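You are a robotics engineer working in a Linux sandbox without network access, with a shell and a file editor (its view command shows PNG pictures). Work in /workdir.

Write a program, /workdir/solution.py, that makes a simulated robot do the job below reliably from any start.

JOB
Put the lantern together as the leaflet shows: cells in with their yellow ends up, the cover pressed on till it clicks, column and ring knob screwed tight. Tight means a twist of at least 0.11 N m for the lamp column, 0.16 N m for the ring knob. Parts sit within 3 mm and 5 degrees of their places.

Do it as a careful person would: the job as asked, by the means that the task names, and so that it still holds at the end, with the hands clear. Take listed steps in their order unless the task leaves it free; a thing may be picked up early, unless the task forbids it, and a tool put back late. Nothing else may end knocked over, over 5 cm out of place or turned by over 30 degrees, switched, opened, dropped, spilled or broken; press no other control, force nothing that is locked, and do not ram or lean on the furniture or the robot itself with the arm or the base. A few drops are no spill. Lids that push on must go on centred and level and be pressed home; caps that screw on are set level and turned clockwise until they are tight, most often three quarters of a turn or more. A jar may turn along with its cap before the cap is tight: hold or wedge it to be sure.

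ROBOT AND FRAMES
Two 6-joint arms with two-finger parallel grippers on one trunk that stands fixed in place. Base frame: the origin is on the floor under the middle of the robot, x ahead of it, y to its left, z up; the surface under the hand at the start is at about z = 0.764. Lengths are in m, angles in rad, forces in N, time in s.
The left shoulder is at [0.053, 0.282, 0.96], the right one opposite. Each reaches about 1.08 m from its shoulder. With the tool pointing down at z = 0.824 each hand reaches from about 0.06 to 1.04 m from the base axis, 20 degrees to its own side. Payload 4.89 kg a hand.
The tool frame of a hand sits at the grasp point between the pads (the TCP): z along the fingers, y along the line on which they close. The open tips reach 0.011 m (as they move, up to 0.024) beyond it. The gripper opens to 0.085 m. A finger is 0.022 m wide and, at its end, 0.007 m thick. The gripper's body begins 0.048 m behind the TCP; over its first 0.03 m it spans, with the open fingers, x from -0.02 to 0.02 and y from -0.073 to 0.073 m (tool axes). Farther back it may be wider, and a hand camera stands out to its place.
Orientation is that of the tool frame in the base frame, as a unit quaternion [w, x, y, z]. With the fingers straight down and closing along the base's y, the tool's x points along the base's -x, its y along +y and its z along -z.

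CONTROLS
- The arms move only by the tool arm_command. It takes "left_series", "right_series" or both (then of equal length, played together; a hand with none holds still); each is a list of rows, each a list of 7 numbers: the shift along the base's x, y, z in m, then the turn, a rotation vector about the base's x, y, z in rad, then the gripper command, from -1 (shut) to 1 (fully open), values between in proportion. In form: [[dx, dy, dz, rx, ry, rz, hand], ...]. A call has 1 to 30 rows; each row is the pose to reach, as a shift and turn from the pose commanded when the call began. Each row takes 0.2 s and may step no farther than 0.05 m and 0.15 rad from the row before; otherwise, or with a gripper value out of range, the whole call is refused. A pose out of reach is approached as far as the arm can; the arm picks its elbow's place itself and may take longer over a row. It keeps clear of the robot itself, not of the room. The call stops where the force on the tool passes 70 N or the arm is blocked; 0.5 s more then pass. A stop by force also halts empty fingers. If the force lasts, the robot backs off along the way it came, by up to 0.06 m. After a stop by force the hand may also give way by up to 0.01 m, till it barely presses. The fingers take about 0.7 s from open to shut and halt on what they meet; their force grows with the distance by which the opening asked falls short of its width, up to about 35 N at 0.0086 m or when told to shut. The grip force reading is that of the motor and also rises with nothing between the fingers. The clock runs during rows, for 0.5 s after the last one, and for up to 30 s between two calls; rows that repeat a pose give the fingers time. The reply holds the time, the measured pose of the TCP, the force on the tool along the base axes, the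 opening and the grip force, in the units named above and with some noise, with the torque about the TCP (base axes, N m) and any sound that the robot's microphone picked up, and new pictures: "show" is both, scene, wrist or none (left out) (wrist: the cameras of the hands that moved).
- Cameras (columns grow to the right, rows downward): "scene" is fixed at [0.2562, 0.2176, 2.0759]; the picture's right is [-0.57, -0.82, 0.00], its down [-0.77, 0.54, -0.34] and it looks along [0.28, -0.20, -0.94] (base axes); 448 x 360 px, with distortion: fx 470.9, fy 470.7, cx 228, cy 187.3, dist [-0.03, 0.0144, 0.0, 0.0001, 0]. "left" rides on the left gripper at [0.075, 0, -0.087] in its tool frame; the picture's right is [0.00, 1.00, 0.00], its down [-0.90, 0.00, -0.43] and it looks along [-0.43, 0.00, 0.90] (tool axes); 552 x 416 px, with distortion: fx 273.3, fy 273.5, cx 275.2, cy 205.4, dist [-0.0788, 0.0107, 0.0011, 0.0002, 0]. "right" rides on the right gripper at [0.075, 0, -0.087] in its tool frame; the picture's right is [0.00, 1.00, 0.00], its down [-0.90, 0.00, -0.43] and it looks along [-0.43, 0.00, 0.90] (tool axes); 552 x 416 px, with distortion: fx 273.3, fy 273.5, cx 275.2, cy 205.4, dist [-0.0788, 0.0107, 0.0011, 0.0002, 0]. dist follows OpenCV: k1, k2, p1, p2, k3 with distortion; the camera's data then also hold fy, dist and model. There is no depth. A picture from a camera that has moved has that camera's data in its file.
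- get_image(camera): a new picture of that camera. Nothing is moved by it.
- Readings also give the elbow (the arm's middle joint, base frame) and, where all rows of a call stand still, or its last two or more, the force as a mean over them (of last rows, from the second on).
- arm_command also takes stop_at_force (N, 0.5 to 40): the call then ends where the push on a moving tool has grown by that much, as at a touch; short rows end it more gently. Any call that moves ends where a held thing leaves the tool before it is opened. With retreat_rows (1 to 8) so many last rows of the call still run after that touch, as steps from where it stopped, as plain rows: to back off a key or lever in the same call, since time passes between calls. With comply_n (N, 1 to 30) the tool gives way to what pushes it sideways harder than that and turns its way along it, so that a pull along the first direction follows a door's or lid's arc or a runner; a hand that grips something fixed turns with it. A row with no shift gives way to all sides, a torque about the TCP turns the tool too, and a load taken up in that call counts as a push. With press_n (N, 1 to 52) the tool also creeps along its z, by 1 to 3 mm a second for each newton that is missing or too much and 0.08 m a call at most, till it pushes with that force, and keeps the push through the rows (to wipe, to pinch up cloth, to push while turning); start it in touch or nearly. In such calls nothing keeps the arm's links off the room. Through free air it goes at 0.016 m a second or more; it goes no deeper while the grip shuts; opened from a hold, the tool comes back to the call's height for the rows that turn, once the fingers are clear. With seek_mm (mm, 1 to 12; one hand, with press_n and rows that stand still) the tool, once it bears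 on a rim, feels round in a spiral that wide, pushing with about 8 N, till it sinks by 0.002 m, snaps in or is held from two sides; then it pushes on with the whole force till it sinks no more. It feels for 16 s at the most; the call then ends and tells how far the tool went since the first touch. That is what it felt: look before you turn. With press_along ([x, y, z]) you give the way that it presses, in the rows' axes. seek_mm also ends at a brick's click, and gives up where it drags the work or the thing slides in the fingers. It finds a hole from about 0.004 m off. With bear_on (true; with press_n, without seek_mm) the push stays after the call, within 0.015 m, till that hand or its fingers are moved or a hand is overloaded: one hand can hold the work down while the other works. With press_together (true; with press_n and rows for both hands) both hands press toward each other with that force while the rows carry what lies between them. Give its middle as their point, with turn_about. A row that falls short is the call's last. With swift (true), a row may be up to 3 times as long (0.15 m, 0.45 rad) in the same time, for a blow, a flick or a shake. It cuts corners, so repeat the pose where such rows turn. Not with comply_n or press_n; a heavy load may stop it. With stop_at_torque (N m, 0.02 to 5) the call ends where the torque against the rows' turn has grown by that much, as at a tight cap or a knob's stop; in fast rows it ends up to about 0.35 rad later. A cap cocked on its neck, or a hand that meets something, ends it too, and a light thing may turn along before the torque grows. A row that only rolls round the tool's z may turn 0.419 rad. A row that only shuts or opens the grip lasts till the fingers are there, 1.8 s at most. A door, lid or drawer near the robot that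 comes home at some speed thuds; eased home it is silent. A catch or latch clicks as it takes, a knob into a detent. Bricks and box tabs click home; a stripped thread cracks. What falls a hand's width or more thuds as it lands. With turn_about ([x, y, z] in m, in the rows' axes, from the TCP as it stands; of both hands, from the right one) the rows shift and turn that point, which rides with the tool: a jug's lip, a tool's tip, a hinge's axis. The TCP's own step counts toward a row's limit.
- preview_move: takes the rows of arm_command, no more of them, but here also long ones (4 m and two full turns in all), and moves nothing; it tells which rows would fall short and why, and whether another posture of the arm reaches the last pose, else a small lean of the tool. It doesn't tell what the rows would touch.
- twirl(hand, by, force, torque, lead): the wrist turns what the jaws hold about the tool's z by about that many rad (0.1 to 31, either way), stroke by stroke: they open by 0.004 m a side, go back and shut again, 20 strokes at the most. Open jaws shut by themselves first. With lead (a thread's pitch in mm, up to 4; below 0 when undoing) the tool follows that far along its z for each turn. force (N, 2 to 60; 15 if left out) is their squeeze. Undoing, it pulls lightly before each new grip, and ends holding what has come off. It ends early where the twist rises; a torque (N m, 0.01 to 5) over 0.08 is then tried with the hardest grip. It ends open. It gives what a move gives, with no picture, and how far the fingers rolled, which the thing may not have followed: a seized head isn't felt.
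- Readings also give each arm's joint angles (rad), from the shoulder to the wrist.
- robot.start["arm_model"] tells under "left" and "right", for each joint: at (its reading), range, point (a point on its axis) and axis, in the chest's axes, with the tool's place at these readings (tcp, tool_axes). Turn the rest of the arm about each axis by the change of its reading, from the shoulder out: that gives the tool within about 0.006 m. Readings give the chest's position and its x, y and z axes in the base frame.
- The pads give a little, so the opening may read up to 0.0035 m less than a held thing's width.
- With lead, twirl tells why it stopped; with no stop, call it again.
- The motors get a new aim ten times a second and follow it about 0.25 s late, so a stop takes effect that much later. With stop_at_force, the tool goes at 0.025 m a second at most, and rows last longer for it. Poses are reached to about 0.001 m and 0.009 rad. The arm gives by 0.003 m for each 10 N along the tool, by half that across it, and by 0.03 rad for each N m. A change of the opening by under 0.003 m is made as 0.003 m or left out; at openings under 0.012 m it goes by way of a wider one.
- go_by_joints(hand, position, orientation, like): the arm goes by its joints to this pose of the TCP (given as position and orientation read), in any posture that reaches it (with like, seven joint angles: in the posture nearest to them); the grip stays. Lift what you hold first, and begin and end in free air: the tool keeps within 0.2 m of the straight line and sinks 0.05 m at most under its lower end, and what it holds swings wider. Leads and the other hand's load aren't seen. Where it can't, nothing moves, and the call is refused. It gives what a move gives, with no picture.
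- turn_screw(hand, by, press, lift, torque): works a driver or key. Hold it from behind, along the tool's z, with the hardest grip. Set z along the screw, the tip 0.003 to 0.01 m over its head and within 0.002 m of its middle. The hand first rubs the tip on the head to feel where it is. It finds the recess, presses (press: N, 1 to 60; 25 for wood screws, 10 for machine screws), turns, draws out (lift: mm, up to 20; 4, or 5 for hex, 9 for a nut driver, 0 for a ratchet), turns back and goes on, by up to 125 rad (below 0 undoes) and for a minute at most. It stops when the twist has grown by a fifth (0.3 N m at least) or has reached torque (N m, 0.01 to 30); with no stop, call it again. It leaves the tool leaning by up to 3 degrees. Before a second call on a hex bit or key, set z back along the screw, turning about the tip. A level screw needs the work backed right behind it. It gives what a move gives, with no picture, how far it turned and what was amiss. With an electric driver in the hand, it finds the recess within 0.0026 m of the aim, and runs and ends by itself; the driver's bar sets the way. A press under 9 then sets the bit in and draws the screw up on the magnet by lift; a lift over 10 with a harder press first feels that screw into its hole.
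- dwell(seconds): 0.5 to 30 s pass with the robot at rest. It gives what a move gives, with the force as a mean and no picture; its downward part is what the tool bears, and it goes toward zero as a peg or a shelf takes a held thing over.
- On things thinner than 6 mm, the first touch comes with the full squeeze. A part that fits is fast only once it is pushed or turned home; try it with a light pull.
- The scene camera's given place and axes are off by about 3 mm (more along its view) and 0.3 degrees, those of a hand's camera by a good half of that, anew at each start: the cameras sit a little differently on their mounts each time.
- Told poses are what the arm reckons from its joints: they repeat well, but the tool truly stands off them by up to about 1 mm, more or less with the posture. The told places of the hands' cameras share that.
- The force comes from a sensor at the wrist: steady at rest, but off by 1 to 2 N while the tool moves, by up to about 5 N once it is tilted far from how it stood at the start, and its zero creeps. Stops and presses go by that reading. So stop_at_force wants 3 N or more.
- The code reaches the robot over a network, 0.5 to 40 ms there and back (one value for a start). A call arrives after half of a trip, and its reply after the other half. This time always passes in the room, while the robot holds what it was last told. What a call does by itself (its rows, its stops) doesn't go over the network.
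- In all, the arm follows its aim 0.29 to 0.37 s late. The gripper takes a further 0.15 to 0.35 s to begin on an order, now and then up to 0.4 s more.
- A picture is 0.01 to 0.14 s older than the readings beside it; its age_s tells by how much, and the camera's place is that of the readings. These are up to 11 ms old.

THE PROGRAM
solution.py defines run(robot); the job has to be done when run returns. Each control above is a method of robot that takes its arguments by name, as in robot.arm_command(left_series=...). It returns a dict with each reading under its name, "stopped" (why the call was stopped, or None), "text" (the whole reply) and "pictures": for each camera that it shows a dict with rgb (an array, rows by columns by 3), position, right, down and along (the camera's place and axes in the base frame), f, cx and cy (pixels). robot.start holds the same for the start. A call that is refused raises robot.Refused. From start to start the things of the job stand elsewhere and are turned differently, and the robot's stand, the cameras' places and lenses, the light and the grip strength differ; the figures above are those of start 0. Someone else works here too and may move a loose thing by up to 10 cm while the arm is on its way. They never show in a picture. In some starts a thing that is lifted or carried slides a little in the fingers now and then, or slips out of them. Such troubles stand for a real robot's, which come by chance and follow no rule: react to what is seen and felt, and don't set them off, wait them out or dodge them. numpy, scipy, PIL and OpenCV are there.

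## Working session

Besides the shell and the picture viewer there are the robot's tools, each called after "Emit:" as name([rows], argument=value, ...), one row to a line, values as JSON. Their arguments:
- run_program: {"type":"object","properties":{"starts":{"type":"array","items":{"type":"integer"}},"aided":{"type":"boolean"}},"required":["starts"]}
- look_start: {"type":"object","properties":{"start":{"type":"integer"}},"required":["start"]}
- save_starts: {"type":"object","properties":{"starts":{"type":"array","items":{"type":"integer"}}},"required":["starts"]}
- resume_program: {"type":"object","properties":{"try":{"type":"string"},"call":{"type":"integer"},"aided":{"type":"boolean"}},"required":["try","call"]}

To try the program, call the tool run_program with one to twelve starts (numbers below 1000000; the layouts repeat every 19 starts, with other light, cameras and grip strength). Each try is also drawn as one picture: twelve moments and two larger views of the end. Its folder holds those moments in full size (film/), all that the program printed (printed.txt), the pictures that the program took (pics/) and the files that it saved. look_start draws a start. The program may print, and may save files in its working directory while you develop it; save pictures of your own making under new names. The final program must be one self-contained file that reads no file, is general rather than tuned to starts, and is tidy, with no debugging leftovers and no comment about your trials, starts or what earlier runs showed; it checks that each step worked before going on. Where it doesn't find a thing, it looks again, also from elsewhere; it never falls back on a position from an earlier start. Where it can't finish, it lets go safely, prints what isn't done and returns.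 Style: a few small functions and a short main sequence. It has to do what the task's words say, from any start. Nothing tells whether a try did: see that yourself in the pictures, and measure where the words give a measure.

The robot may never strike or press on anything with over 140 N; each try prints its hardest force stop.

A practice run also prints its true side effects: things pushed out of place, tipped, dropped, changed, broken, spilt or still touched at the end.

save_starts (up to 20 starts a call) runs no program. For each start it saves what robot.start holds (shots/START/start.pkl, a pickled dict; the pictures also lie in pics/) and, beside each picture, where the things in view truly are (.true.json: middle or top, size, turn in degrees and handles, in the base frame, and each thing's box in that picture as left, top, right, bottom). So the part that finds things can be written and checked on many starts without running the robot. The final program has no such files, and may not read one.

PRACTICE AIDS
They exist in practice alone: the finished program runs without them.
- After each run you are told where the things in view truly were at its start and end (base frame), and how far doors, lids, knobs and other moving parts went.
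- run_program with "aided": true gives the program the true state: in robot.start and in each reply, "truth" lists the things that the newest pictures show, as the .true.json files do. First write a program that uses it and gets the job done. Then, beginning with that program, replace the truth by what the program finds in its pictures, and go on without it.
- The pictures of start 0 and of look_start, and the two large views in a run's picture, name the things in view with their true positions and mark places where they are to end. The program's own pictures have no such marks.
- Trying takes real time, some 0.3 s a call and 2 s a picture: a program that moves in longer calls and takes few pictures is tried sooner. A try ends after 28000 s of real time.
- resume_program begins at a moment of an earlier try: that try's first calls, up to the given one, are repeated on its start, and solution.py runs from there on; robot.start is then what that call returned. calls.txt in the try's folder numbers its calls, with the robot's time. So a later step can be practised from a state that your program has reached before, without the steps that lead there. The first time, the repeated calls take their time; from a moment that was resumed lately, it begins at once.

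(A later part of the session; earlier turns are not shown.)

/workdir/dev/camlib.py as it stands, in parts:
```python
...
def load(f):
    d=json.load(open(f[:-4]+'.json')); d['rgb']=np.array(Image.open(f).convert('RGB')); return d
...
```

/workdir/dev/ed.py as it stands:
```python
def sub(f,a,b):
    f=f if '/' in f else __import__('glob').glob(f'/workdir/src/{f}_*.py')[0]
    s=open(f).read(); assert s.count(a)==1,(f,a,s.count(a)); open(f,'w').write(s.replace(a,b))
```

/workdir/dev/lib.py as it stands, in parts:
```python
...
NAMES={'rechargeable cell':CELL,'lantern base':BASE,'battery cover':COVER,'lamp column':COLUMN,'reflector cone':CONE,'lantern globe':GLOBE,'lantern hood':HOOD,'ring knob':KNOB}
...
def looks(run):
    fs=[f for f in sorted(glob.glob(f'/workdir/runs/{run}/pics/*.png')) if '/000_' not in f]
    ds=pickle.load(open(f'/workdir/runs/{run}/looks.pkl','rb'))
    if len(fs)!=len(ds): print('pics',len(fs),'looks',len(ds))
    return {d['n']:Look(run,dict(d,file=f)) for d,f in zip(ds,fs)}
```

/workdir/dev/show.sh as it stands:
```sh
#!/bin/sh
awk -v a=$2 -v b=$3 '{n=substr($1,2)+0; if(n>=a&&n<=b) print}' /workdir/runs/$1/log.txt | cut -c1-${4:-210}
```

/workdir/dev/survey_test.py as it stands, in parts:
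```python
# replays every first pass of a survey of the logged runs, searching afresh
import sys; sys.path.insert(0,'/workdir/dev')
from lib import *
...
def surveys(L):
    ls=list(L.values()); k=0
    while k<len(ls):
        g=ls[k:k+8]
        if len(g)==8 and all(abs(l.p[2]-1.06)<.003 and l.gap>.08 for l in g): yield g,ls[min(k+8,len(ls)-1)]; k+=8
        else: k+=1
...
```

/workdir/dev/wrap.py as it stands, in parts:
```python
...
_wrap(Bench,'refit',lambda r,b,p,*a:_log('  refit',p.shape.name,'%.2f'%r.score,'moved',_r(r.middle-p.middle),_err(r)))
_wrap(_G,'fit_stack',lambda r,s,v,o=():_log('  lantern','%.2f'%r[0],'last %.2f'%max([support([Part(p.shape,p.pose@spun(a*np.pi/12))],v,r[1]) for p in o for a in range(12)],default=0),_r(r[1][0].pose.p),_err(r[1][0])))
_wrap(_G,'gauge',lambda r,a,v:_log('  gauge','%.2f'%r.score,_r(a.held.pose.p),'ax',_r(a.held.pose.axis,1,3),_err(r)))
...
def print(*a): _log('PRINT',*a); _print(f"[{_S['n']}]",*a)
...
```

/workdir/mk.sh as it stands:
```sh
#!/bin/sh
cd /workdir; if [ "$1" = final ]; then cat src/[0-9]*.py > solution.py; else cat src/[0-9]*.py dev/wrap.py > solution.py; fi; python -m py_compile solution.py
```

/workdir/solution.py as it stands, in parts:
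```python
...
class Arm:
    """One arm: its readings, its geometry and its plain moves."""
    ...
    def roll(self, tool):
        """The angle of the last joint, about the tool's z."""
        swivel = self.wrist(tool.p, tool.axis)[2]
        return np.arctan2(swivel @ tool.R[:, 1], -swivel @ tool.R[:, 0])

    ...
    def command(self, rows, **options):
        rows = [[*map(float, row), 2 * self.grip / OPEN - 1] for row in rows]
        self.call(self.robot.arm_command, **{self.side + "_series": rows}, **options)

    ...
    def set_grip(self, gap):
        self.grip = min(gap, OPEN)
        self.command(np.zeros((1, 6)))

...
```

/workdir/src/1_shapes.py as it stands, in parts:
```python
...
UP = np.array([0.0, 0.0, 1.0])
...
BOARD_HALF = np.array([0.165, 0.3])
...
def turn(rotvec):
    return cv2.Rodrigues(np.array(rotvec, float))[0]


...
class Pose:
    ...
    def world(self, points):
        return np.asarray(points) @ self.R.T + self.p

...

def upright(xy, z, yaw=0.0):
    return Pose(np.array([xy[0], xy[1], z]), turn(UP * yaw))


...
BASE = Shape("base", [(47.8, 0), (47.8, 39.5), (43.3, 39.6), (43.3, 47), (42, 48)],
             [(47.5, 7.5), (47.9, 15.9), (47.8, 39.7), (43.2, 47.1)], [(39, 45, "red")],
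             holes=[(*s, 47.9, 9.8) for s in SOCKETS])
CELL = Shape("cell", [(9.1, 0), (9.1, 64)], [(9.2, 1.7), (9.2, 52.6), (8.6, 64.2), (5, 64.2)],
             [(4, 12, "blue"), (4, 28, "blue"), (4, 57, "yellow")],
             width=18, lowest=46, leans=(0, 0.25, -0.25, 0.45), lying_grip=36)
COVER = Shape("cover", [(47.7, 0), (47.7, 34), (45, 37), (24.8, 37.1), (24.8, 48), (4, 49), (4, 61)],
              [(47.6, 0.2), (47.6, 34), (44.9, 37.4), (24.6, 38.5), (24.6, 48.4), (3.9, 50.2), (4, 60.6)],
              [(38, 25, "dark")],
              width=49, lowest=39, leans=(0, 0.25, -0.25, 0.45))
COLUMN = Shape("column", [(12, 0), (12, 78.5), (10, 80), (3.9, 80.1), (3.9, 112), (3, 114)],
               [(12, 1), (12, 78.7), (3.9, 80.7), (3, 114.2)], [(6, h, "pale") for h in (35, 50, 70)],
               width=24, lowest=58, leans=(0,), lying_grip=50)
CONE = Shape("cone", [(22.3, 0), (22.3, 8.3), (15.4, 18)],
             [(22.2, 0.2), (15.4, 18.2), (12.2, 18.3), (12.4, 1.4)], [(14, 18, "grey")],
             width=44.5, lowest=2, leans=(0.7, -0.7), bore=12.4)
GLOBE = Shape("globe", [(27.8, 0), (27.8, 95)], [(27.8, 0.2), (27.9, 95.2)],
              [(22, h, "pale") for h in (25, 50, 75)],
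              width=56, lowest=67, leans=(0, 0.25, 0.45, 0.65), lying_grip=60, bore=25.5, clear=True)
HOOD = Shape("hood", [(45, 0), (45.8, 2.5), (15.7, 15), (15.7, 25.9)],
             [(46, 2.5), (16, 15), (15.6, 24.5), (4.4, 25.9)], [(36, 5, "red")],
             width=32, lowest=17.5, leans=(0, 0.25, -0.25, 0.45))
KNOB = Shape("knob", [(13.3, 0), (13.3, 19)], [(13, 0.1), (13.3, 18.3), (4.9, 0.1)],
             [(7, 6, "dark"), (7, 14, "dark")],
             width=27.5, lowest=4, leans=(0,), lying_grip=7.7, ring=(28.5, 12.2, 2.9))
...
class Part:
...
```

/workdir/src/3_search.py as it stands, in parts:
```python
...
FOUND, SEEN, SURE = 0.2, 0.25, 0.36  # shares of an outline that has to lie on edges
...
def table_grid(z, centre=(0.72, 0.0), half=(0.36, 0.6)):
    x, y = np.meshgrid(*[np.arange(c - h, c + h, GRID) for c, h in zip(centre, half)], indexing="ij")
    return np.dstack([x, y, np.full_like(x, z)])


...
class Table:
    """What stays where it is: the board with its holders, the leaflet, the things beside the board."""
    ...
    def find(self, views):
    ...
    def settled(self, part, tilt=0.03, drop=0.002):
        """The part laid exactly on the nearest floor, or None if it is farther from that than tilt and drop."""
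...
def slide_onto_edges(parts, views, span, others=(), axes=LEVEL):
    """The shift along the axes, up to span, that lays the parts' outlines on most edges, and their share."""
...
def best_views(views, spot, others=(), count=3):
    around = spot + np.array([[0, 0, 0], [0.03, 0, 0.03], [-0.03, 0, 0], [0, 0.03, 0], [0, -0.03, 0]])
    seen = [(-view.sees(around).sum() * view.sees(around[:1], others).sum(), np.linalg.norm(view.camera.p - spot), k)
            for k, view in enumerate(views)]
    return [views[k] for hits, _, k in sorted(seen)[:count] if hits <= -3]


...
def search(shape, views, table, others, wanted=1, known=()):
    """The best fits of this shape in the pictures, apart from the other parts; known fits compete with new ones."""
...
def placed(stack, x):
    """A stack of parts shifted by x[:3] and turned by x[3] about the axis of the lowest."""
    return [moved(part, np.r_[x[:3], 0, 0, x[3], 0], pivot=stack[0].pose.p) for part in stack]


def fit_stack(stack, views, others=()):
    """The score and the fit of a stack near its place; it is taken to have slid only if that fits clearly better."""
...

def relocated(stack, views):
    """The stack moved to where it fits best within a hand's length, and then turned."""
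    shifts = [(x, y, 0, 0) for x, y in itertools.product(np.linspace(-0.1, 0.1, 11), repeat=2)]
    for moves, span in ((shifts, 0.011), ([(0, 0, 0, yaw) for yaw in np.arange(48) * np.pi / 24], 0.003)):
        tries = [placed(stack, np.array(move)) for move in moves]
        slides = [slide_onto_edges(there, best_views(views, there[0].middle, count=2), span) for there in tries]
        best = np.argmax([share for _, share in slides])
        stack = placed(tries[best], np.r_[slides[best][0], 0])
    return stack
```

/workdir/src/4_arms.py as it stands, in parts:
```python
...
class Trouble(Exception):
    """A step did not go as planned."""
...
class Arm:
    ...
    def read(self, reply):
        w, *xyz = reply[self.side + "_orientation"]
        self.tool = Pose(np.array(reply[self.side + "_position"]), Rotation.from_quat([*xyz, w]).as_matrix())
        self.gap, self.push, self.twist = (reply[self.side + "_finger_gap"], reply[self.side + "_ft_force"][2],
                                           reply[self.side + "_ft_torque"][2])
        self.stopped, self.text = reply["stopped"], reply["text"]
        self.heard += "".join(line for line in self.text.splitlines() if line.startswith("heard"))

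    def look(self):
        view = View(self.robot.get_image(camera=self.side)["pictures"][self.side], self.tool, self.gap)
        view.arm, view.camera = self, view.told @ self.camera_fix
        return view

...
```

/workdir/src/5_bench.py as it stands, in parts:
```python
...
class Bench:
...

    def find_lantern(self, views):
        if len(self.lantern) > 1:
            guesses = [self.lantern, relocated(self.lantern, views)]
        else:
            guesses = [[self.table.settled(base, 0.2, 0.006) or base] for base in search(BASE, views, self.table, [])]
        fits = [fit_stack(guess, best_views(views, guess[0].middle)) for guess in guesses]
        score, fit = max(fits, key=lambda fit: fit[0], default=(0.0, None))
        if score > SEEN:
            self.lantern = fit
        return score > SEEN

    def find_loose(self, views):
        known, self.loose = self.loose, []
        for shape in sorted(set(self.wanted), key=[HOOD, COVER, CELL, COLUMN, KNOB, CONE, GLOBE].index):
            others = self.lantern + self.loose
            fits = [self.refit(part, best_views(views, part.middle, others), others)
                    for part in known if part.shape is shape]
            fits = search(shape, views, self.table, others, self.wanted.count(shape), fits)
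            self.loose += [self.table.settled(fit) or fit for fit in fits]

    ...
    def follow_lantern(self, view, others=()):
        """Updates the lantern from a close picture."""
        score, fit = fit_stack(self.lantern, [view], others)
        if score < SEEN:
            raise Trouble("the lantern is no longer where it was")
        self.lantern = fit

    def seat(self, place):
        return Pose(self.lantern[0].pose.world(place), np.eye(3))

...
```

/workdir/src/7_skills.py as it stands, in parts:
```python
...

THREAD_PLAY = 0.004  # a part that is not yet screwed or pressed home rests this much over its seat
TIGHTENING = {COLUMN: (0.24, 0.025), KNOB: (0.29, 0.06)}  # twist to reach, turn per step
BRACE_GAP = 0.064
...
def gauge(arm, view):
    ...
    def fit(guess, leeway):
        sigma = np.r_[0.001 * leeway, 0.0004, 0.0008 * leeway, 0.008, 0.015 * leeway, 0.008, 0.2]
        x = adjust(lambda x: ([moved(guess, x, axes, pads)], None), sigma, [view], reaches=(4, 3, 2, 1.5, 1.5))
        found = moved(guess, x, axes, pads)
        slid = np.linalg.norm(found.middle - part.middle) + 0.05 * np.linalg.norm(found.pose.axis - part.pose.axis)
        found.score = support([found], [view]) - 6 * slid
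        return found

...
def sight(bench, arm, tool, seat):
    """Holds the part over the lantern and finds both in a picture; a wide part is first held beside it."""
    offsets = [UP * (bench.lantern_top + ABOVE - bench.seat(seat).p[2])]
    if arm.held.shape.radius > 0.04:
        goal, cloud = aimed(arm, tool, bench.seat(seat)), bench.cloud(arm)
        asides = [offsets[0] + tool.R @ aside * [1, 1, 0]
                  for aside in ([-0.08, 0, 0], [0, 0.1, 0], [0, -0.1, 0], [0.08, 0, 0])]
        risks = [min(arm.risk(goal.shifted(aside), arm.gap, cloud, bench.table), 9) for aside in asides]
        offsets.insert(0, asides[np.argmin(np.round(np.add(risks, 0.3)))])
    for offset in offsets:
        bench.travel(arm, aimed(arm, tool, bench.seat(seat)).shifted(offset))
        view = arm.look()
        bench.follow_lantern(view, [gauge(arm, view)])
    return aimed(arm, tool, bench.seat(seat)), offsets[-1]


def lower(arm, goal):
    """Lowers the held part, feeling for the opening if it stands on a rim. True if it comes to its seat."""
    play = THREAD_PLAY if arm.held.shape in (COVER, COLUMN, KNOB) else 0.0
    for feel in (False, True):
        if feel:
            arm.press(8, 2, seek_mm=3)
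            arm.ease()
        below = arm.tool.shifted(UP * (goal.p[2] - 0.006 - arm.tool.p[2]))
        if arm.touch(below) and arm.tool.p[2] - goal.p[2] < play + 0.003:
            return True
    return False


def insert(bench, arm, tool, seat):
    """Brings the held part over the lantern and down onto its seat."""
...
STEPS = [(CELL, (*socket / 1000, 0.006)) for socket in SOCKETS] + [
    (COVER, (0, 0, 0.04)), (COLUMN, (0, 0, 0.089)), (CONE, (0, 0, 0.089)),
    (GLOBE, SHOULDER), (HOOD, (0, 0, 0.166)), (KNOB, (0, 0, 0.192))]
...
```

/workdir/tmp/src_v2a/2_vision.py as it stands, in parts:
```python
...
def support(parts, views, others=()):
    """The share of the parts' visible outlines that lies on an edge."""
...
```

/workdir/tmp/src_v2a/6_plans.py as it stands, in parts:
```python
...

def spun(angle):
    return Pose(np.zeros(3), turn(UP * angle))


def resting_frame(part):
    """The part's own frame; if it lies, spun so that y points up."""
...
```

```bash
cd /workdir; python - <<'E'
import pickle, numpy as np
R=pickle.load(open('/workdir/tmp/margins.pkl','rb')); n=np.linalg.norm
def pick(p,fs,c0,c1,c2): return max(enumerate(fs),key=lambda kf:kf[1][0]-c0*(kf[0]>0)-c1*n(kf[1][3]-p[3])-c2*n(kf[1][2]-p[2]))[1]
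for c in [(0,6,.3),(.03,6,.3),(.05,6,.3),(.05,6,.6),(.03,6,1),(0,12,1),(0,10,.6),(.07,3,.3),(.07,0,.6),(.1,0,0),(.1,6,.3)]:
    fa=[];ok=[];S=[]
    for r in R:
        p,fs=r[4],r[5]; f=pick(p,fs,*c)
        if r[1]=='true':
            if n(r[6]-p[3])<.003:
                if n((f[1]-fs[0][1])[:2])>.0015: fa.append(f"{r[0]}:{n((f[1]-fs[0][1])[:2])*1000:.0f}")
            else: ok.append(round(n(f[3]-r[6])*1000,1))
        elif not r[0].startswith('knob'): S.append((n((f[1]-r[6][1])[:2])*1000,np.degrees(n(f[2]-r[6][2]))))
    S=np.array(S); print(c,'false',fa,'real',ok,'sim xy>1.5: %.3f >3: %.3f tilt>2.5: %.3f'%((S[:,0]>1.5).mean(),(S[:,0]>3).mean(),(S[:,1]>2.5).mean()))
E
```

```text
(0, 6, 0.3) false ['knob/:3', 'knob/:2', 'knob/:2', 'knob/:2', 'cell:7'] real [np.float64(1.2), np.float64(3.2), np.float64(1.0), np.float64(0.7), np.float64(1.1)] sim xy>1.5: 0.025 >3: 0.016 tilt>2.5: 0.007
(0.03, 6, 0.3) false ['knob/:3', 'knob/:2', 'knob/:2', 'cell:7'] real [np.float64(1.2), np.float64(3.2), np.float64(1.0), np.float64(0.7), np.float64(1.1)] sim xy>1.5: 0.025 >3: 0.018 tilt>2.5: 0.007
(0.05, 6, 0.3) false ['knob/:2'] real [np.float64(3.2), np.float64(3.2), np.float64(1.0), np.float64(0.7), np.float64(1.1)] sim xy>1.5: 0.030 >3: 0.020 tilt>2.5: 0.007
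(0.05, 6, 0.6) false [] real [np.float64(3.2), np.float64(1.9), np.float64(1.0), np.float64(0.7), np.float64(1.1)] sim xy>1.5: 0.030 >3: 0.023 tilt>2.5: 0.011
(0.03, 6, 1) false [] real [np.float64(3.2), np.float64(1.9), np.float64(1.0), np.float64(0.9), np.float64(1.1)] sim xy>1.5: 0.030 >3: 0.018 tilt>2.5: 0.014
(0, 12, 1) false ['knob/:2'] real [np.float64(1.2), np.float64(1.9), np.float64(1.0), np.float64(0.9), np.float64(1.1)] sim xy>1.5: 0.030 >3: 0.016 tilt>2.5: 0.016
(0, 10, 0.6) false ['knob/:3', 'knob/:2', 'cell:6'] real [np.float64(1.2), np.float64(3.2), np.float64(1.0), np.float64(0.9), np.float64(1.1)] sim xy>1.5: 0.025 >3: 0.016 tilt>2.5: 0.007
(0.07, 3, 0.3) false [] real [np.float64(3.2), np.float64(3.2), np.float64(1.0), np.float64(0.7), np.float64(0.7)] sim xy>1.5: 0.027 >3: 0.020 tilt>2.5: 0.007
(0.07, 0, 0.6) false ['cell:6'] real [np.float64(3.2), np.float64(1.9), np.float64(1.0), np.float64(0.7), np.float64(0.7)] sim xy>1.5: 0.027 >3: 0.023 tilt>2.5: 0.011
(0.1, 0, 0) false ['cell:7'] real [np.float64(3.2), np.float64(3.2), np.float64(1.0), np.float64(0.7), np.float64(0.7)] sim xy>1.5: 0.034 >3: 0.025 tilt>2.5: 0.011
(0.1, 6, 0.3) false [] real [np.float64(3.2), np.float64(3.2), np.float64(1.0), np.float64(0.7), np.float64(1.1)] sim xy>1.5: 0.032 >3: 0.023 tilt>2.5: 0.014
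```

```bash
cd /workdir; export OMP_NUM_THREADS=1; python - <<'E'
import sys; sys.path.insert(0,'dev')
from ed import sub
s=open('src/3_search.py').read(); a=s.index('def relocated(')
s=s[:a]+'''def relocated(stack, views, board):
    """The stack moved to where on the board it fits best, and then turned."""
    spots = board.world(table_grid(0.0, (0, 0), BOARD_HALF - 0.02)[::5, ::5].reshape(-1, 3))
    shifts = np.c_[spots - stack[0].pose.p, np.zeros(len(spots))]
    for moves, span in ((shifts, 0.011), (np.outer(np.arange(48), [0, 0, 0, np.pi / 24]), 0.003)):
        tries = [placed(stack, move) for move in moves]
        slides = [slide_onto_edges(there, best_views(views, there[0].middle, count=2), span) for there in tries]
        best = np.argmax([share for _, share in slides])
        stack = placed(tries[best], np.r_[slides[best][0], 0])
    return stack


'''
open('src/3_search.py','w').write(s)
s=open('src/5_bench.py').read(); a=s.index('    def find_lantern('); b=s.index('    def find_loose(')
s=s[:a]+'''    def find_lantern(self, views):
        def fit(stack, others=()):
            return fit_stack(stack, best_views(views, stack[0].middle), others)

        fits = [fit(self.lantern, self.loose) if self.lantern else (0.0, [])]
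        if fits[0][0] < SURE and len(self.lantern) > 1:
            fits.append(fit(relocated(self.lantern, views, self.table.board)))
        elif fits[0][0] < SURE:
            fits += [fit([self.table.settled(base, 0.2, 0.006) or base]) for base in search(BASE, views, self.table, [])]
        score, lantern = max(fits, key=lambda fit: fit[0])
        if score > SEEN:
            self.lantern = lantern
        return score > SEEN

'''+s[b:]
open('src/5_bench.py','w').write(s)
sub('7','''        slid = np.linalg.norm(found.middle - part.middle) + 0.05 * np.linalg.norm(found.pose.axis - part.pose.axis)
        found.score = support([found], [view]) - 6 * slid
''','''        slid, tipped = np.linalg.norm([found.middle - part.middle, found.pose.axis - part.pose.axis], axis=1)
        found.score = support([found], [view]) - 0.01 * leeway - 6 * slid - 0.8 * tipped
''')
sub('7','''    view = arm.look()
    bench.follow_lantern(view, [Part(shape, bench.seat(seat))])
    fits = [Part(shape, bench.seat(seat) @ spun(angle)) for angle in np.arange(12) * np.pi / 12]
    if max(support([fit], [view], bench.lantern) for fit in fits) < FOUND:
        raise Trouble(f"the {shape.name} is not seen on the lantern")
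    bench.lantern.append(fits[0])
    bench.wanted.remove(shape)
''','''    bench.confirm(Part(shape, bench.seat(seat)), arm.look())
''')
sub('5','''    def seat(self, place):''','''    def confirm(self, part, view):
        """Adds a part to the lantern, if the picture shows it there."""
        score, (*lantern, part) = fit_stack([*self.lantern, part], [view])
        spins = [Part(part.shape, part.pose @ spun(angle)) for angle in np.arange(12) * np.pi / 12]
        if score < SEEN or max(support([spin], [view], lantern) for spin in spins) < FOUND:
            raise Trouble(f"the {part.shape.name} is not seen on the lantern")
        self.lantern = [*lantern, part]
        self.wanted.remove(part.shape)

    def seat(self, place):''')
sub('6','''def spun(angle):
    return Pose(np.zeros(3), turn(UP * angle))


''','')
sub('1','''def upright(xy''','''def spun(angle):
    return Pose(np.zeros(3), turn(UP * angle))


def upright(xy''')
sub('7','''THREAD_PLAY = 0.004  # a part that is not yet screwed or pressed home rests this much over its seat
''','''THREAD_PLAY = 0.004  # a part that is not yet screwed home rests this much over its seat
# How far over its seat a part may come to a stop; a cell or the cone is guided there, and settles when let go.
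SHORTFALL = {CELL: 0.036, COVER: 0.007, COLUMN: 0.007, CONE: 0.07, GLOBE: 0.003, HOOD: 0.003, KNOB: 0.007}
''')
sub('7','''    play = THREAD_PLAY if arm.held.shape in (COVER, COLUMN, KNOB) else 0.0
''','')
sub('7',"goal.p[2] < play + 0.003:","goal.p[2] < SHORTFALL[arm.held.shape]:")
sub('dev/wrap.py',"""'last %.2f'%max([support([Part(p.shape,p.pose@spun(a*np.pi/12))],v,r[1]) for p in o for a in range(12)],default=0)""","""'last %.2f'%max([support([Part(p.shape,p.pose@spun(a*np.pi/12))],v,[*o,*r[1][:-1]]) for p in r[1][-1:] for a in range(12 if p.shape is KNOB else 1)],default=0)""")
E
./mk.sh; cat > dev/reloc_test.py <<'E'
import sys; sys.path.insert(0,'/workdir/dev')
from survey_test import *
for run,k in [('018_start11',4),('018_start5',5),('018_start7',7),('018_start12',8)]:
    L=looks(run); ls=list(L.values()); table=Table(); table.find([l.view for l in ls[:8]])
    g,nxt=list(surveys(L))[-1]; views=[l.view for l in g]; b=[l for l in ls if l.lantern][5].lantern[0]
    stack=[b]+[Part(s,Pose(b.pose.world(p),np.eye(3))) for s,p in STEPS[:k-1]]
    T=[t for l in g for t in l.truth if NAMES.get(t['name']) in (BASE,COVER) and (k>4 or NAMES[t['name']] is BASE)][0]
    t0=time.time(); r=relocated(placed(stack,np.array([.05,.07,0,1.0])),views,table.board); sc,f=fit_stack(r,best_views(views,r[0].middle))
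    print(run,round(sc,2),f[0].pose.p,T['centre'],'%.0fs'%(time.time()-t0),[np.round(p.middle,3) for p in f[1:4]][:3*(k==4)])
E
python dev/reloc_test.py
```

```text
018_start11 0.54 [0.53424145 0.10805867 0.77198339] [0.534, 0.108, 0.796] 7s [array([0.558, 0.111, 0.81 ]), array([0.52 , 0.127, 0.81 ]), array([0.524, 0.086, 0.81 ])]
018_start5 0.42 [0.63369122 0.06771425 0.77197337] [0.634, 0.069, 0.843] 10s []
018_start7 0.43 [0.78158737 0.02097331 0.77201405] [0.783, 0.021, 0.843] 15s []
018_start12 0.42 [0.6855105  0.11828856 0.77199559] [0.685, 0.12, 0.843] 20s []
```

Emit:
run_program(starts=[5,7,9,11,12,14], aided=true)

```text
start 5: the program ran to its end; ended at 592 s after 279 calls; force stops 0; side effects: none; picture: runs/019_start5/film.png
truly, at the start (base frame, m): rechargeable cell middle [0.72, 0.368, 0.804], turned -77.0 degrees; rechargeable cell middle [0.558, 0.054, 0.804], turned 32.0 degrees; rechargeable cell middle [0.52, 0.02, 0.804], turned -162.0 degrees; reflector cone middle [0.521, -0.046, 0.781], turned -12.0 degrees; lantern globe middle [0.68, -0.134, 0.819], turned 76.0 degrees; lantern hood middle [0.498, -0.195, 0.785], turned -91.0 degrees; battery cover middle [0.739, 0.215, 0.802], turned 142.0 degrees; lamp column middle [0.713, -0.07, 0.829], turned -90.0 degrees; ring knob middle [0.795, 0.085, 0.786], turned 178.0 degrees; lantern base middle [0.633, 0.07, 0.796], turned -90.0 degrees; lantern parts board middle [0.643, 0.07, 0.776], turned -90.0 degrees; rubber mallet middle [0.66, -0.4, 0.793], turned 6.0 degrees
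truly, at the end (base frame, m): reflector cone middle [0.632, 0.07, 0.87], turned -43.0 degrees; lantern globe middle [0.632, 0.07, 0.897], turned 91.0 degrees; lantern hood middle [0.632, 0.07, 0.951], turned -80.0 degrees; battery cover middle [0.632, 0.07, 0.843], turned 139.0 degrees; ring knob middle [0.632, 0.07, 0.986], turned -75.0 degrees; yellow t-shirt middle [0.362, -0.7, 0.786], its own corners (two of the hem, then the upper outer ends) [[0.311, -0.723, 0.767], [0.366, -0.694, 0.766], [0.394, -0.762, 0.765], [0.318, -0.585, 0.765]], the middle of its top edge [0.407, -0.665, 0.766], 22% lying open; tool box lid middle [0.75, -0.687, 0.93], turned to -0.0 degrees (shut 0.0, open 105.0)
truly, parts that move: tool box lid turns from 0 (shut) to 105 (open) degrees: -0 at the start, -0 to -0 on the way, -0 at the end; left tool box catch turns from 0 (shut) to 100 (open) degrees: 0 at the start, 0 to 0 on the way, 0 at the end; right tool box catch turns from 0 (shut) to 100 (open) degrees: 0 at the start, 0 to 0 on the way, 0 at the end; spray bottle trigger turns from 0 (shut) to 20 (open) degrees: -0 at the start, -0 to -0 on the way, -0 at the end
[279] The lantern is together.
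calls 279 clock 592 real 463 cpu 30

start 7: the program ran to its end; ended at 706 s after 346 calls; force stops 0; side effects: none; picture: runs/019_start7/film.png
truly, at the start (base frame, m): rechargeable cell middle [0.796, 0.364, 0.773], turned 0.0 degrees; rechargeable cell middle [0.681, 0.163, 0.804], turned 51.0 degrees; rechargeable cell middle [0.647, 0.201, 0.804], turned 20.0 degrees; reflector cone middle [0.691, -0.099, 0.781], turned -70.0 degrees; lantern globe middle [0.849, -0.198, 0.819], turned -56.0 degrees; lantern hood middle [0.701, -0.203, 0.785], turned -36.0 degrees; battery cover middle [0.894, 0.269, 0.802], turned -46.0 degrees; lamp column middle [0.863, -0.12, 0.829], turned -90.0 degrees; ring knob middle [0.851, 0.161, 0.786], turned 30.0 degrees; lantern base middle [0.783, 0.02, 0.796], turned -90.0 degrees; lantern parts board middle [0.793, 0.02, 0.776], turned -90.0 degrees
truly, at the end (base frame, m): reflector cone middle [0.782, 0.02, 0.87], turned -85.0 degrees; lantern globe middle [0.782, 0.02, 0.897], turned -37.0 degrees; lantern hood middle [0.782, 0.02, 0.951], turned -33.0 degrees; battery cover middle [0.782, 0.02, 0.843], turned -69.0 degrees; lamp column middle [0.782, 0.02, 0.919], turned -120.0 degrees; ring knob middle [0.782, 0.02, 0.986], turned 67.0 degrees; yellow t-shirt middle [0.512, -0.75, 0.786], its own corners (two of the hem, then the upper outer ends) [[0.461, -0.773, 0.767], [0.516, -0.744, 0.766], [0.544, -0.812, 0.765], [0.468, -0.635, 0.765]], the middle of its top edge [0.557, -0.715, 0.766], 22% lying open
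truly, parts that move: right tool box catch turns from 0 (shut) to 100 (open) degrees: 0 at the start, 0 to 0 on the way, 0 at the end; tool box lid turns from 0 (shut) to 105 (open) degrees: -0 at the start, -0 to -0 on the way, -0 at the end; left tool box catch turns from 0 (shut) to 100 (open) degrees: 0 at the start, 0 to 0 on the way, 0 at the end
[84] Trouble with the cell: the cell slipped out of the fingers.
[346] The lantern is together.
calls 346 clock 706 real 537 cpu 44

start 9: the program ran to its end; ended at 622 s after 295 calls; force stops 0; side effects: none; picture: runs/019_start9/film.png
truly, at the start (base frame, m): rechargeable cell middle [0.723, 0.369, 0.804], turned -45.0 degrees; rechargeable cell middle [0.763, 0.195, 0.804], turned 24.0 degrees; rechargeable cell middle [0.634, 0.229, 0.804], turned 143.0 degrees; reflector cone middle [0.665, -0.019, 0.781], turned -50.0 degrees; lantern globe middle [0.922, -0.179, 0.819], turned 69.0 degrees; lantern hood middle [0.774, -0.106, 0.785], turned -29.0 degrees; battery cover middle [0.829, 0.308, 0.802], turned 14.0 degrees; lamp column middle [0.863, -0.07, 0.829], turned -90.0 degrees; ring knob middle [0.91, -0.009, 0.786], turned 134.0 degrees; yellow t-shirt middle [0.512, -0.7, 0.786], its own corners (two of the hem, then the upper outer ends) [[0.461, -0.723, 0.767], [0.516, -0.694, 0.766], [0.544, -0.762, 0.765], [0.468, -0.585, 0.765]], the middle of its top edge [0.557, -0.665, 0.766], 22% lying open; right tool box catch middle [0.788, -0.577, 0.896], turned to 0.0 degrees (shut 0.0, open 100.0); lantern base middle [0.783, 0.07, 0.796], turned -90.0 degrees
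truly, at the end (base frame, m): reflector cone middle [0.782, 0.069, 0.87], turned -81.0 degrees; lantern globe middle [0.783, 0.069, 0.897], turned 96.0 degrees; lantern hood middle [0.782, 0.07, 0.951], turned -14.0 degrees; battery cover middle [0.782, 0.069, 0.843], turned -3.0 degrees; lamp column middle [0.782, 0.069, 0.919], turned -74.0 degrees; ring knob middle [0.782, 0.069, 0.986], turned 60.0 degrees; yellow t-shirt middle [0.512, -0.7, 0.786], its own corners (two of the hem, then the upper outer ends) [[0.461, -0.723, 0.767], [0.516, -0.694, 0.766], [0.544, -0.762, 0.765], [0.468, -0.585, 0.765]], the middle of its top edge [0.557, -0.665, 0.766], 22% lying open; right tool box catch middle [0.788, -0.577, 0.896], turned to 0.0 degrees (shut 0.0, open 100.0)
truly, parts that move: right tool box catch turns from 0 (shut) to 100 (open) degrees: 0 at the start, 0 to 0 on the way, 0 at the end; spray bottle trigger turns from 0 (shut) to 20 (open) degrees: -0 at the start, -0 to -0 on the way, -0 at the end; left tool box catch turns from 0 (shut) to 100 (open) degrees: 0 at the start, 0 to 0 on the way, 0 at the end; tool box lid turns from 0 (shut) to 105 (open) degrees: -0 at the start, -0 to -0 on the way, -0 at the end
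[295] The lantern is together.
calls 295 clock 622 real 492 cpu 32

start 11: the program ran to its end; ended at 697 s after 342 calls; force stops 0; side effects: none; picture: runs/019_start11/film.png
truly, at the start (base frame, m): rechargeable cell middle [0.56, 0.326, 0.804], turned 56.0 degrees; rechargeable cell middle [0.594, 0.052, 0.804], turned -40.0 degrees; rechargeable cell middle [0.49, 0.162, 0.773], turned -88.0 degrees; reflector cone middle [0.561, -0.079, 0.781], turned 24.0 degrees; lantern globe middle [0.645, -0.045, 0.819], turned -153.0 degrees; lantern hood middle [0.589, -0.234, 0.784], turned 49.0 degrees; battery cover middle [0.704, 0.192, 0.802], turned -75.0 degrees; lamp column middle [0.763, -0.07, 0.829], turned -90.0 degrees; ring knob middle [0.813, -0.053, 0.786], turned -168.0 degrees; lantern base middle [0.683, 0.07, 0.796], turned -90.0 degrees; lantern parts board middle [0.693, 0.07, 0.776], turned -90.0 degrees; rubber mallet middle [0.71, -0.4, 0.793], turned 6.0 degrees; blue cloth middle [0.85, 0.545, 0.776], its own corners [[0.805, 0.593, 0.767], [0.801, 0.584, 0.773], [0.785, 0.574, 0.773], [0.803, 0.592, 0.785]], 29% lying open
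truly, at the end (base frame, m): reflector cone middle [0.684, 0.07, 0.87], turned -1.0 degrees; lantern globe middle [0.684, 0.07, 0.897], turned -151.0 degrees; lantern hood middle [0.683, 0.069, 0.951], turned 71.0 degrees; battery cover middle [0.683, 0.069, 0.843], turned -96.0 degrees; lamp column middle [0.683, 0.069, 0.919], turned -84.0 degrees; ring knob middle [0.683, 0.069, 0.986], turned 106.0 degrees; right tool box catch middle [0.688, -0.577, 0.896], turned to 0.0 degrees (shut 0.0, open 100.0); yellow t-shirt middle [0.412, -0.7, 0.786], its own corners (two of the hem, then the upper outer ends) [[0.361, -0.723, 0.767], [0.416, -0.694, 0.766], [0.444, -0.762, 0.765], [0.368, -0.585, 0.765]], the middle of its top edge [0.457, -0.665, 0.766], 22% lying open
truly, parts that move: right tool box catch turns from 0 (shut) to 100 (open) degrees: 0 at the start, 0 to 0 on the way, 0 at the end; left tool box catch turns from 0 (shut) to 100 (open) degrees: 0 at the start, 0 to 0 on the way, 0 at the end; tool box lid turns from 0 (shut) to 105 (open) degrees: -0 at the start, -0 to -0 on the way, -0 at the end
[342] The lantern is together.
calls 342 clock 697 real 546 cpu 31

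start 12: the program ran to its end; ended at 722 s after 350 calls; force stops 0; side effects: none; picture: runs/019_start12/film.png
truly, at the start (base frame, m): rechargeable cell middle [0.559, 0.457, 0.773], turned -1.0 degrees; rechargeable cell middle [0.578, 0.284, 0.804], turned -64.0 degrees; rechargeable cell middle [0.488, 0.321, 0.773], turned -87.0 degrees; reflector cone middle [0.631, 0.012, 0.781], turned -23.0 degrees; lantern globe middle [0.753, -0.149, 0.819], turned 39.0 degrees; lantern hood middle [0.571, -0.158, 0.785], turned 177.0 degrees; battery cover middle [0.799, 0.365, 0.802], turned 66.0 degrees; lamp column middle [0.763, -0.02, 0.829], turned -90.0 degrees; ring knob middle [0.835, 0.214, 0.786], turned -85.0 degrees; lantern base middle [0.683, 0.12, 0.796], turned -90.0 degrees; lantern parts board middle [0.693, 0.12, 0.776], turned -90.0 degrees; rubber mallet middle [0.71, -0.35, 0.793], turned 6.0 degrees
truly, at the end (base frame, m): lantern globe middle [0.685, 0.12, 0.897], turned 55.0 degrees; lantern hood middle [0.684, 0.12, 0.951], turned -173.0 degrees; battery cover middle [0.685, 0.12, 0.843], turned 49.0 degrees; ring knob middle [0.685, 0.119, 0.986], turned 68.0 degrees; right tool box catch middle [0.688, -0.527, 0.896], turned to 0.0 degrees (shut 0.0, open 100.0); yellow t-shirt middle [0.412, -0.65, 0.786], its own corners (two of the hem, then the upper outer ends) [[0.361, -0.673, 0.767], [0.416, -0.644, 0.766], [0.444, -0.712, 0.765], [0.368, -0.535, 0.765]], the middle of its top edge [0.457, -0.615, 0.766], 22% lying open
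truly, parts that move: right tool box catch turns from 0 (shut) to 100 (open) degrees: 0 at the start, 0 to 0 on the way, 0 at the end; tool box lid turns from 0 (shut) to 105 (open) degrees: -0 at the start, -0 to -0 on the way, -0 at the end; left tool box catch turns from 0 (shut) to 100 (open) degrees: 0 at the start, 0 to 0 on the way, 0 at the end
[194] Trouble with the cone: the cone is no longer where it was.
[350] The lantern is together.
calls 350 clock 722 real 530 cpu 34

start 14: the program ran to its end; ended at 713 s after 348 calls; force stops 0; side effects: none; picture: runs/019_start14/film.png
truly, at the start (base frame, m): rechargeable cell middle [0.666, 0.41, 0.773], turned 1.0 degrees; rechargeable cell middle [0.666, 0.135, 0.804], turned -30.0 degrees; rechargeable cell middle [0.759, 0.151, 0.804], turned 68.0 degrees; reflector cone middle [0.632, -0.06, 0.781], turned -32.0 degrees; lantern globe middle [0.756, -0.08, 0.819], turned 76.0 degrees; lantern hood middle [0.738, -0.239, 0.784], turned -122.0 degrees; battery cover middle [0.797, 0.313, 0.802], turned 150.0 degrees; lamp column middle [0.863, -0.07, 0.829], turned -90.0 degrees; ring knob middle [0.928, -0.113, 0.786], turned 58.0 degrees; blue cloth middle [0.95, 0.545, 0.776], its own corners [[0.905, 0.594, 0.767], [0.9, 0.584, 0.773], [0.885, 0.574, 0.773], [0.902, 0.592, 0.785]], 29% lying open; lantern base middle [0.783, 0.07, 0.796], turned -90.0 degrees
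truly, at the end (base frame, m): reflector cone middle [0.784, 0.07, 0.87], turned -49.0 degrees; lantern globe middle [0.784, 0.07, 0.897], turned 91.0 degrees; lantern hood middle [0.783, 0.07, 0.951], turned -100.0 degrees; battery cover middle [0.784, 0.07, 0.843], turned 126.0 degrees; lamp column middle [0.784, 0.07, 0.919], turned -75.0 degrees; ring knob middle [0.784, 0.07, 0.986], turned 55.0 degrees; yellow t-shirt middle [0.512, -0.7, 0.786], its own corners (two of the hem, then the upper outer ends) [[0.461, -0.723, 0.767], [0.516, -0.694, 0.766], [0.544, -0.762, 0.765], [0.468, -0.585, 0.765]], the middle of its top edge [0.557, -0.665, 0.766], 22% lying open; right tool box catch middle [0.788, -0.577, 0.896], turned to 0.0 degrees (shut 0.0, open 100.0)
truly, parts that move: right tool box catch turns from 0 (shut) to 100 (open) degrees: 0 at the start, 0 to 0 on the way, 0 at the end; tool box lid turns from 0 (shut) to 105 (open) degrees: -0 at the start, -0 to -0 on the way, -0 at the end
[348] The lantern is together.
calls 348 clock 713 real 591 cpu 32
```

```bash
cd /workdir; for k in 5 7 9 11 12 14; do grep -h "twirl.*STOP" runs/019_start$k/log.txt | sed 's/twirl \(.\).*} p/\1 p/; s/.stopped.*for.\]//; s/gap.*STOP//' | cut -c1-260; done; grep -h "seek_mm" runs/019*/log.txt | cut -c1-250; dev/show.sh 019_start12 186 196; grep -h "survey" runs/019*/log.txt
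```

```text
[140 291s]     r p [632.6, 69.1, 943.6] F [0.1, 0.3, -0.1]  ['fingers rolled: 6.685', 'strokes: 5',  0.01 0.19 0.19 0.19 0.5
[252 550s]     r p [631.3, 69.7, 995.6] F [0.2, -0.3, -0.2]  ['fingers rolled: 7.121', 'strokes: 5',  0.02 0.14 0.16 0.16 0.16 0.19 0.18 0.22 0.22 0.25 0.25 0.24 0.27 0.26 0.26 0.27 0.31
[190 385s]     r p [781.9, 19.9, 945.9] F [0.7, -0.2, -0.5]  ['fingers rolled: 6.667', 'strokes: 6',  -0.01 0.16 0.18 0.3
[313 656s]     l p [782.6, 20.0, 994.5] F [0.2, 0.8, -0.4]  ['fingers rolled: 7.295', 'strokes: 5',  0.0 0.13 0.12 0.13 0.15 0.18 0.13 0.18 0.23 0.23 0.19 0.23 0.25 0.26 0.25 0.28 0.23 0.2 0.2 0.27 0.26 0.3
[135 288s]     r p [782.4, 69.2, 946.7] F [-0.3, 0.5, 0.1]  ['fingers rolled: 6.842', 'strokes: 5',  0.01 0.17 0.16 0.16 0.25
[263 572s]     l p [781.4, 69.7, 995.5] F [-0.7, -0.7, -0.4]  ['fingers rolled: 7.295', 'strokes: 5',  0.0 0.12 0.13 0.13 0.13 0.15 0.18 0.16 0.19 0.2 0.2 0.19 0.19 0.06 0.2 0.22 0.24 0.24 0.27 0.28 0.29
[159 320s]     r p [684.3, 70.0, 946.0] F [0.2, 0.7, -0.8]  ['fingers rolled: 6.912', 'strokes: 5',  0.01 0.19 0.17 0.23 0.23 0.26
[292 619s]     r p [682.5, 69.4, 995.1] F [0.0, 0.5, -0.2]  ['fingers rolled: 7.103', 'strokes: 5',  -0.02 0.08 0.1 0.12 0.12 0.14 0.2 0.16 0.2 0.12 0.16 0.19 0.24 0.25 0.21 0.24 0.24 0.26 0.21 0.24 0.13 0.24 0.23 0.23 0.23 0.2 0.18 0.15 0.13 0.14 0.17 0.16 0.
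[177 367s]     r p [683.9, 118.7, 947.5] F [0.5, 0.3, -0.3]  ['fingers rolled: 6.632', 'strokes: 6',  0.0 0.17 0.3
[307 656s]     l p [684.5, 119.1, 996.5] F [-0.5, -0.9, -0.4]  ['fingers rolled: 7.086', 'strokes: 5',  0.01 0.13 0.14 0.14 0.16 0.16 0.16 0.21 0.19 0.19 0.21 0.24 0.28 0.21 0.23 0.23 0.25 0.22 0.18 0.21 0.27 0.24 0.29 0.19 0.18 0.16 0.13 0.12 0.18 0.19 0.3
[155 322s]     r p [782.8, 69.7, 944.9] F [-0.2, -0.4, 0.1]  ['fingers rolled: 6.894', 'strokes: 5',  -0.01 0.16 0.25
[279 603s]     l p [784.4, 71.0, 993.1] F [0.2, 0.8, 1.2]  ['fingers rolled: 7.243', 'strokes: 5',  0.01 0.15 0.13 0.16 0.16 0.18 0.18 0.19 0.21 0.18 0.22 0.19 0.23 0.21 0.24 0.25 0.26 0.25 0.19 0.25 0.27 0.26 0.22 0.2 0.2 0.17 0.15 0.14 0.14 0.2 0.23 0.27 0.1
[205 407s]     arm_command r {'press_n': 8, 'press_along': [0, 0, -1], 'seek_mm': 3} p [682.5, 70.2, 941.5] F [0.1, -2.5, 7.1] gap 0.0555  ['the right tool went since the first touch: [-0.003, 0.0, 0.0]']
[187 379s]   lantern 0.55 last 0.68 [684.7, 119.6, 772.3] err [-0.3, 0.6, 0.3] tilt 0.0/0
[187 379s] plan cone ('left', 2.09, 'direct', 'hand', [9.9, 0.0, 25.7])
[192 388s]   refit cone 0.61 moved [-0.6, -0.5, -1.0] err [-1.6, -0.9, 2.0] tilt 0.5/0
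[194 390s]   refit cone 0.13 moved [-4.1, 0.9, -2.0] err [-37.7, 42.0, -0.0] tilt 0.0/0
[194 390s] PRINT Trouble with the cone: the cone is no longer where it was.
[39 63s] survey hood 0.76 cover 0.50 cell 0.71~ cell 0.61 cell 0.60 column 0.74 knob 0.72~ cone 0.57 globe 0.51
[39 64s] survey hood 0.55 cover 0.53 cell 0.61~ cell 0.54 cell 0.52~ column 0.51 knob 0.57~ cone 0.56 globe 0.34
[213 414s] survey hood 0.53 knob 0.57~ cone 0.46 globe 0.36
[39 63s] survey hood 0.68 cover 0.54 cell 0.58~ cell 0.57 cell 0.50 column 0.59 knob 0.64~ cone 0.51 globe 0.48
[40 65s] survey hood 0.57 cover 0.47 cell 0.63 cell 0.53 cell 0.50 column 0.57 knob 0.55~ cone 0.47 globe 0.41
[39 64s] survey hood 0.72 cover 0.44 cell 0.73~ cell 0.60 cell 0.60 column 0.60 knob 0.59~ cone 0.55 globe 0.49
[105 163s] survey hood 0.68 cover 0.49 cell 0.72~ column 0.64 knob 0.65~ cone 0.61 globe 0.52
[39 62s] survey hood 0.58 cover 0.59 cell 0.66 cell 0.64 cell 0.56 column 0.50 knob 0.65~ cone 0.49 globe 0.45
```

```bash
cd /workdir; sed -n '153,166p' runs/019_start14/calls.txt | cut -c1-150; echo ...; sed -n '277,349p' runs/019_start14/calls.txt | cut -c1-110 | awk 'NR<8 || NR>48'; grep -h "twirl.*STOP" runs/019_start14/log.txt | tail -1 | sed 's/.*for.\]//'
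```

```text
153 232.2 s arm_command
154 274.7 s twirl
155 322.5 s twirl
156 324.0 s arm_command
157 325.5 s arm_command
158 327.0 s arm_command
159 328.5 s arm_command
160 329.8 s arm_command
161 330.9 s arm_command
162 332.0 s arm_command
163 332.9 s arm_command
164 334.2 s arm_command
165 335.4 s arm_command
166 335.4 s get_image
...
277 510.1 s arm_command
278 554.1 s twirl
279 602.9 s twirl
280 604.4 s arm_command
281 605.7 s arm_command
282 607.2 s arm_command
283 608.7 s arm_command
325 672.3 s arm_command
326 673.8 s arm_command
327 675.3 s arm_command
328 676.8 s arm_command
329 678.3 s arm_command
330 679.8 s arm_command
331 681.3 s arm_command
332 682.8 s arm_command
333 684.1 s arm_command
334 688.1 s arm_command
335 691.2 s arm_command
336 692.7 s arm_command
337 694.0 s arm_command
338 695.5 s arm_command
339 696.8 s arm_command
340 697.9 s arm_command
341 699.0 s arm_command
342 699.9 s arm_command
343 701.0 s arm_command
344 702.1 s arm_command
345 702.2 s get_image
346 706.2 s arm_command
347 707.4 s arm_command
348 712.7 s arm_command
 0.01 0.15 0.13 0.16 0.16 0.18 0.18 0.19 0.21 0.18 0.22 0.19 0.23 0.21 0.24 0.25 0.26 0.25 0.19 0.25 0.27 0.26 0.22 0.2 0.2 0.17 0.15 0.14 0.14 0.2 0.23 0.27 0.19 0.19 0.23 0.27 0.28 0.21 0.21 0.2 0.14 0.14 0.13 0.23 0.21 0.24 0.24 0.17 0.21 0.25 0.27 0.28 0.0 0.29
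```

```bash
cd /workdir; cat > dev/torque_probe.py <<'E'
_SIDE=SIDE
def run(robot):
    import copy
    st=dict(robot.start); st.setdefault('arm_model',{s:{'point':[[0.053,y,0]]} for s,y in(('left',.282),('right',-.282))})
    class R: start=st; Refused=robot.Refused; arm_command=robot.arm_command; get_image=robot.get_image
    arm=Arm(R,_SIDE); arm.grip=arm.gap
    def yaws():
        t=robot.get_image(camera=_SIDE)['truth']; d={x['name'].split()[-1]:x for x in t}
        return ' '.join(f"{k[:2]}{d[k]['yaw']:.0f}" for k in('knob','column','hood','cover') if k in d and d[k]['centre'][2]>.83)
    arm.command(np.zeros((4,6))); idle=arm.twist; print('roll %.2f'%arm.roll(arm.tool),'idle',idle,yaws()); arm.set_grip(0); print('gap',arm.gap,yaws())
    for step,n in PLAN:
        out=[]
        for k in range(n):
            arm.command([[0,0,0,0,0,step]]*4); out.append(f"{arm.twist-idle:.2f}"+(f"[{arm.roll(arm.tool)*57.3:.0f} {yaws()}]" if k%3==2 else ''))
        print(step,' '.join(out))
E
(cat src/[0-9]*.py; echo "SIDE='left'; PLAN=[(0.05,18),(-0.05,36)]"; cat dev/torque_probe.py) > solution.py
```

```text
(no output)
```

Emit:
resume_program(try="019_start14", call=339, aided=true)

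```text
start 14: the program ran to its end; ended at 784 s after 76 calls; force stops 0; side effects: ln cover is still touched; ln nut is still touched; picture: runs/020_start14/film.png
truly, at the start (base frame, m): rechargeable cell middle [0.666, 0.41, 0.773], turned 1.0 degrees; rechargeable cell middle [0.666, 0.135, 0.804], turned -30.0 degrees; rechargeable cell middle [0.759, 0.151, 0.804], turned 68.0 degrees; reflector cone middle [0.632, -0.06, 0.781], turned -32.0 degrees; lantern globe middle [0.756, -0.08, 0.819], turned 76.0 degrees; lantern hood middle [0.738, -0.239, 0.784], turned -122.0 degrees; battery cover middle [0.797, 0.313, 0.802], turned 150.0 degrees; lamp column middle [0.863, -0.07, 0.829], turned -90.0 degrees; ring knob middle [0.928, -0.113, 0.786], turned 58.0 degrees; blue cloth middle [0.95, 0.545, 0.776], its own corners [[0.905, 0.594, 0.767], [0.9, 0.584, 0.773], [0.885, 0.574, 0.773], [0.902, 0.592, 0.785]], 29% lying open; lantern base middle [0.783, 0.07, 0.796], turned -90.0 degrees
truly, at the end (base frame, m): reflector cone middle [0.783, 0.072, 0.87], turned -54.0 degrees; lantern globe middle [0.783, 0.072, 0.897], turned 86.0 degrees; lantern hood middle [0.783, 0.072, 0.951], turned -108.0 degrees; battery cover middle [0.783, 0.072, 0.843], turned 122.0 degrees; lamp column middle [0.783, 0.072, 0.919], turned -79.0 degrees; ring knob middle [0.783, 0.072, 0.986], turned 22.0 degrees; lantern base middle [0.783, 0.072, 0.796], turned -95.0 degrees; lantern parts board middle [0.793, 0.07, 0.776], turned -90.0 degrees; lantern leaflet middle [1.092, 0.152, 0.897], turned -91.0 degrees
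truly, parts that move: right tool box catch turns from 0 (shut) to 100 (open) degrees: 0 at the start, 0 to 0 on the way, 0 at the end; tool box lid turns from 0 (shut) to 105 (open) degrees: -0 at the start, -0 to -0 on the way, -0 at the end
roll -0.16 idle -0.02 kn55 co-75 ho-100 co126
gap 0.0279 kn55 co-75 ho-100 co126
0.05 -0.07 -0.12 -0.09[-17 kn56 co-74 ho-99 co126] -0.13 -0.18 -0.18[-26 kn58 co-74 ho-99 co127] -0.21 -0.21 -0.21[-34 kn66 co-74 ho-98 co127] -0.19 -0.18 -0.20[-43 kn74 co-74 ho-98 co127] -0.17 -0.19 -0.18[-51 kn82 co-74 ho-97 co127] -0.14 -0.17 -0.16[-60 kn91 co-74 ho-97 co127]
-0.05 0.19 0.17 0.18[-52 kn88 co-75 ho-98 co126] 0.24 0.24 0.27[-44 kn82 co-75 ho-98 co126] 0.25 0.26 0.27[-35 kn75 co-75 ho-99 co126] 0.27 0.28 0.28[-27 kn69 co-75 ho-99 co126] 0.22 0.29 0.30[-18 kn62 co-75 ho-100 co126] 0.31 0.34 0.35[-10 kn54 co-75 ho-101 co125] 0.35 0.37 0.39[-1 kn46 co-76 ho-101 co125] 0.37 0.35 0.39[8 kn41 co-76 ho-102 co125] 0.41 0.38 0.41[16 kn35 co-76 ho-103 co125] 0.41 0.42 0.38[25 kn28 co-77 ho-104 co124] 0.39 0.42 0.16[34 kn25 co-78 ho-106 co123] 0.17 0.33 0.32[42 kn22 co-79 ho-108 co122]
```

```bash
cd /workdir; (cat src/[0-9]*.py; echo "SIDE='right'; PLAN=[(0.025,15),(-0.025,21)]"; cat dev/torque_probe.py) > solution.py
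```

```text
(no output)
```

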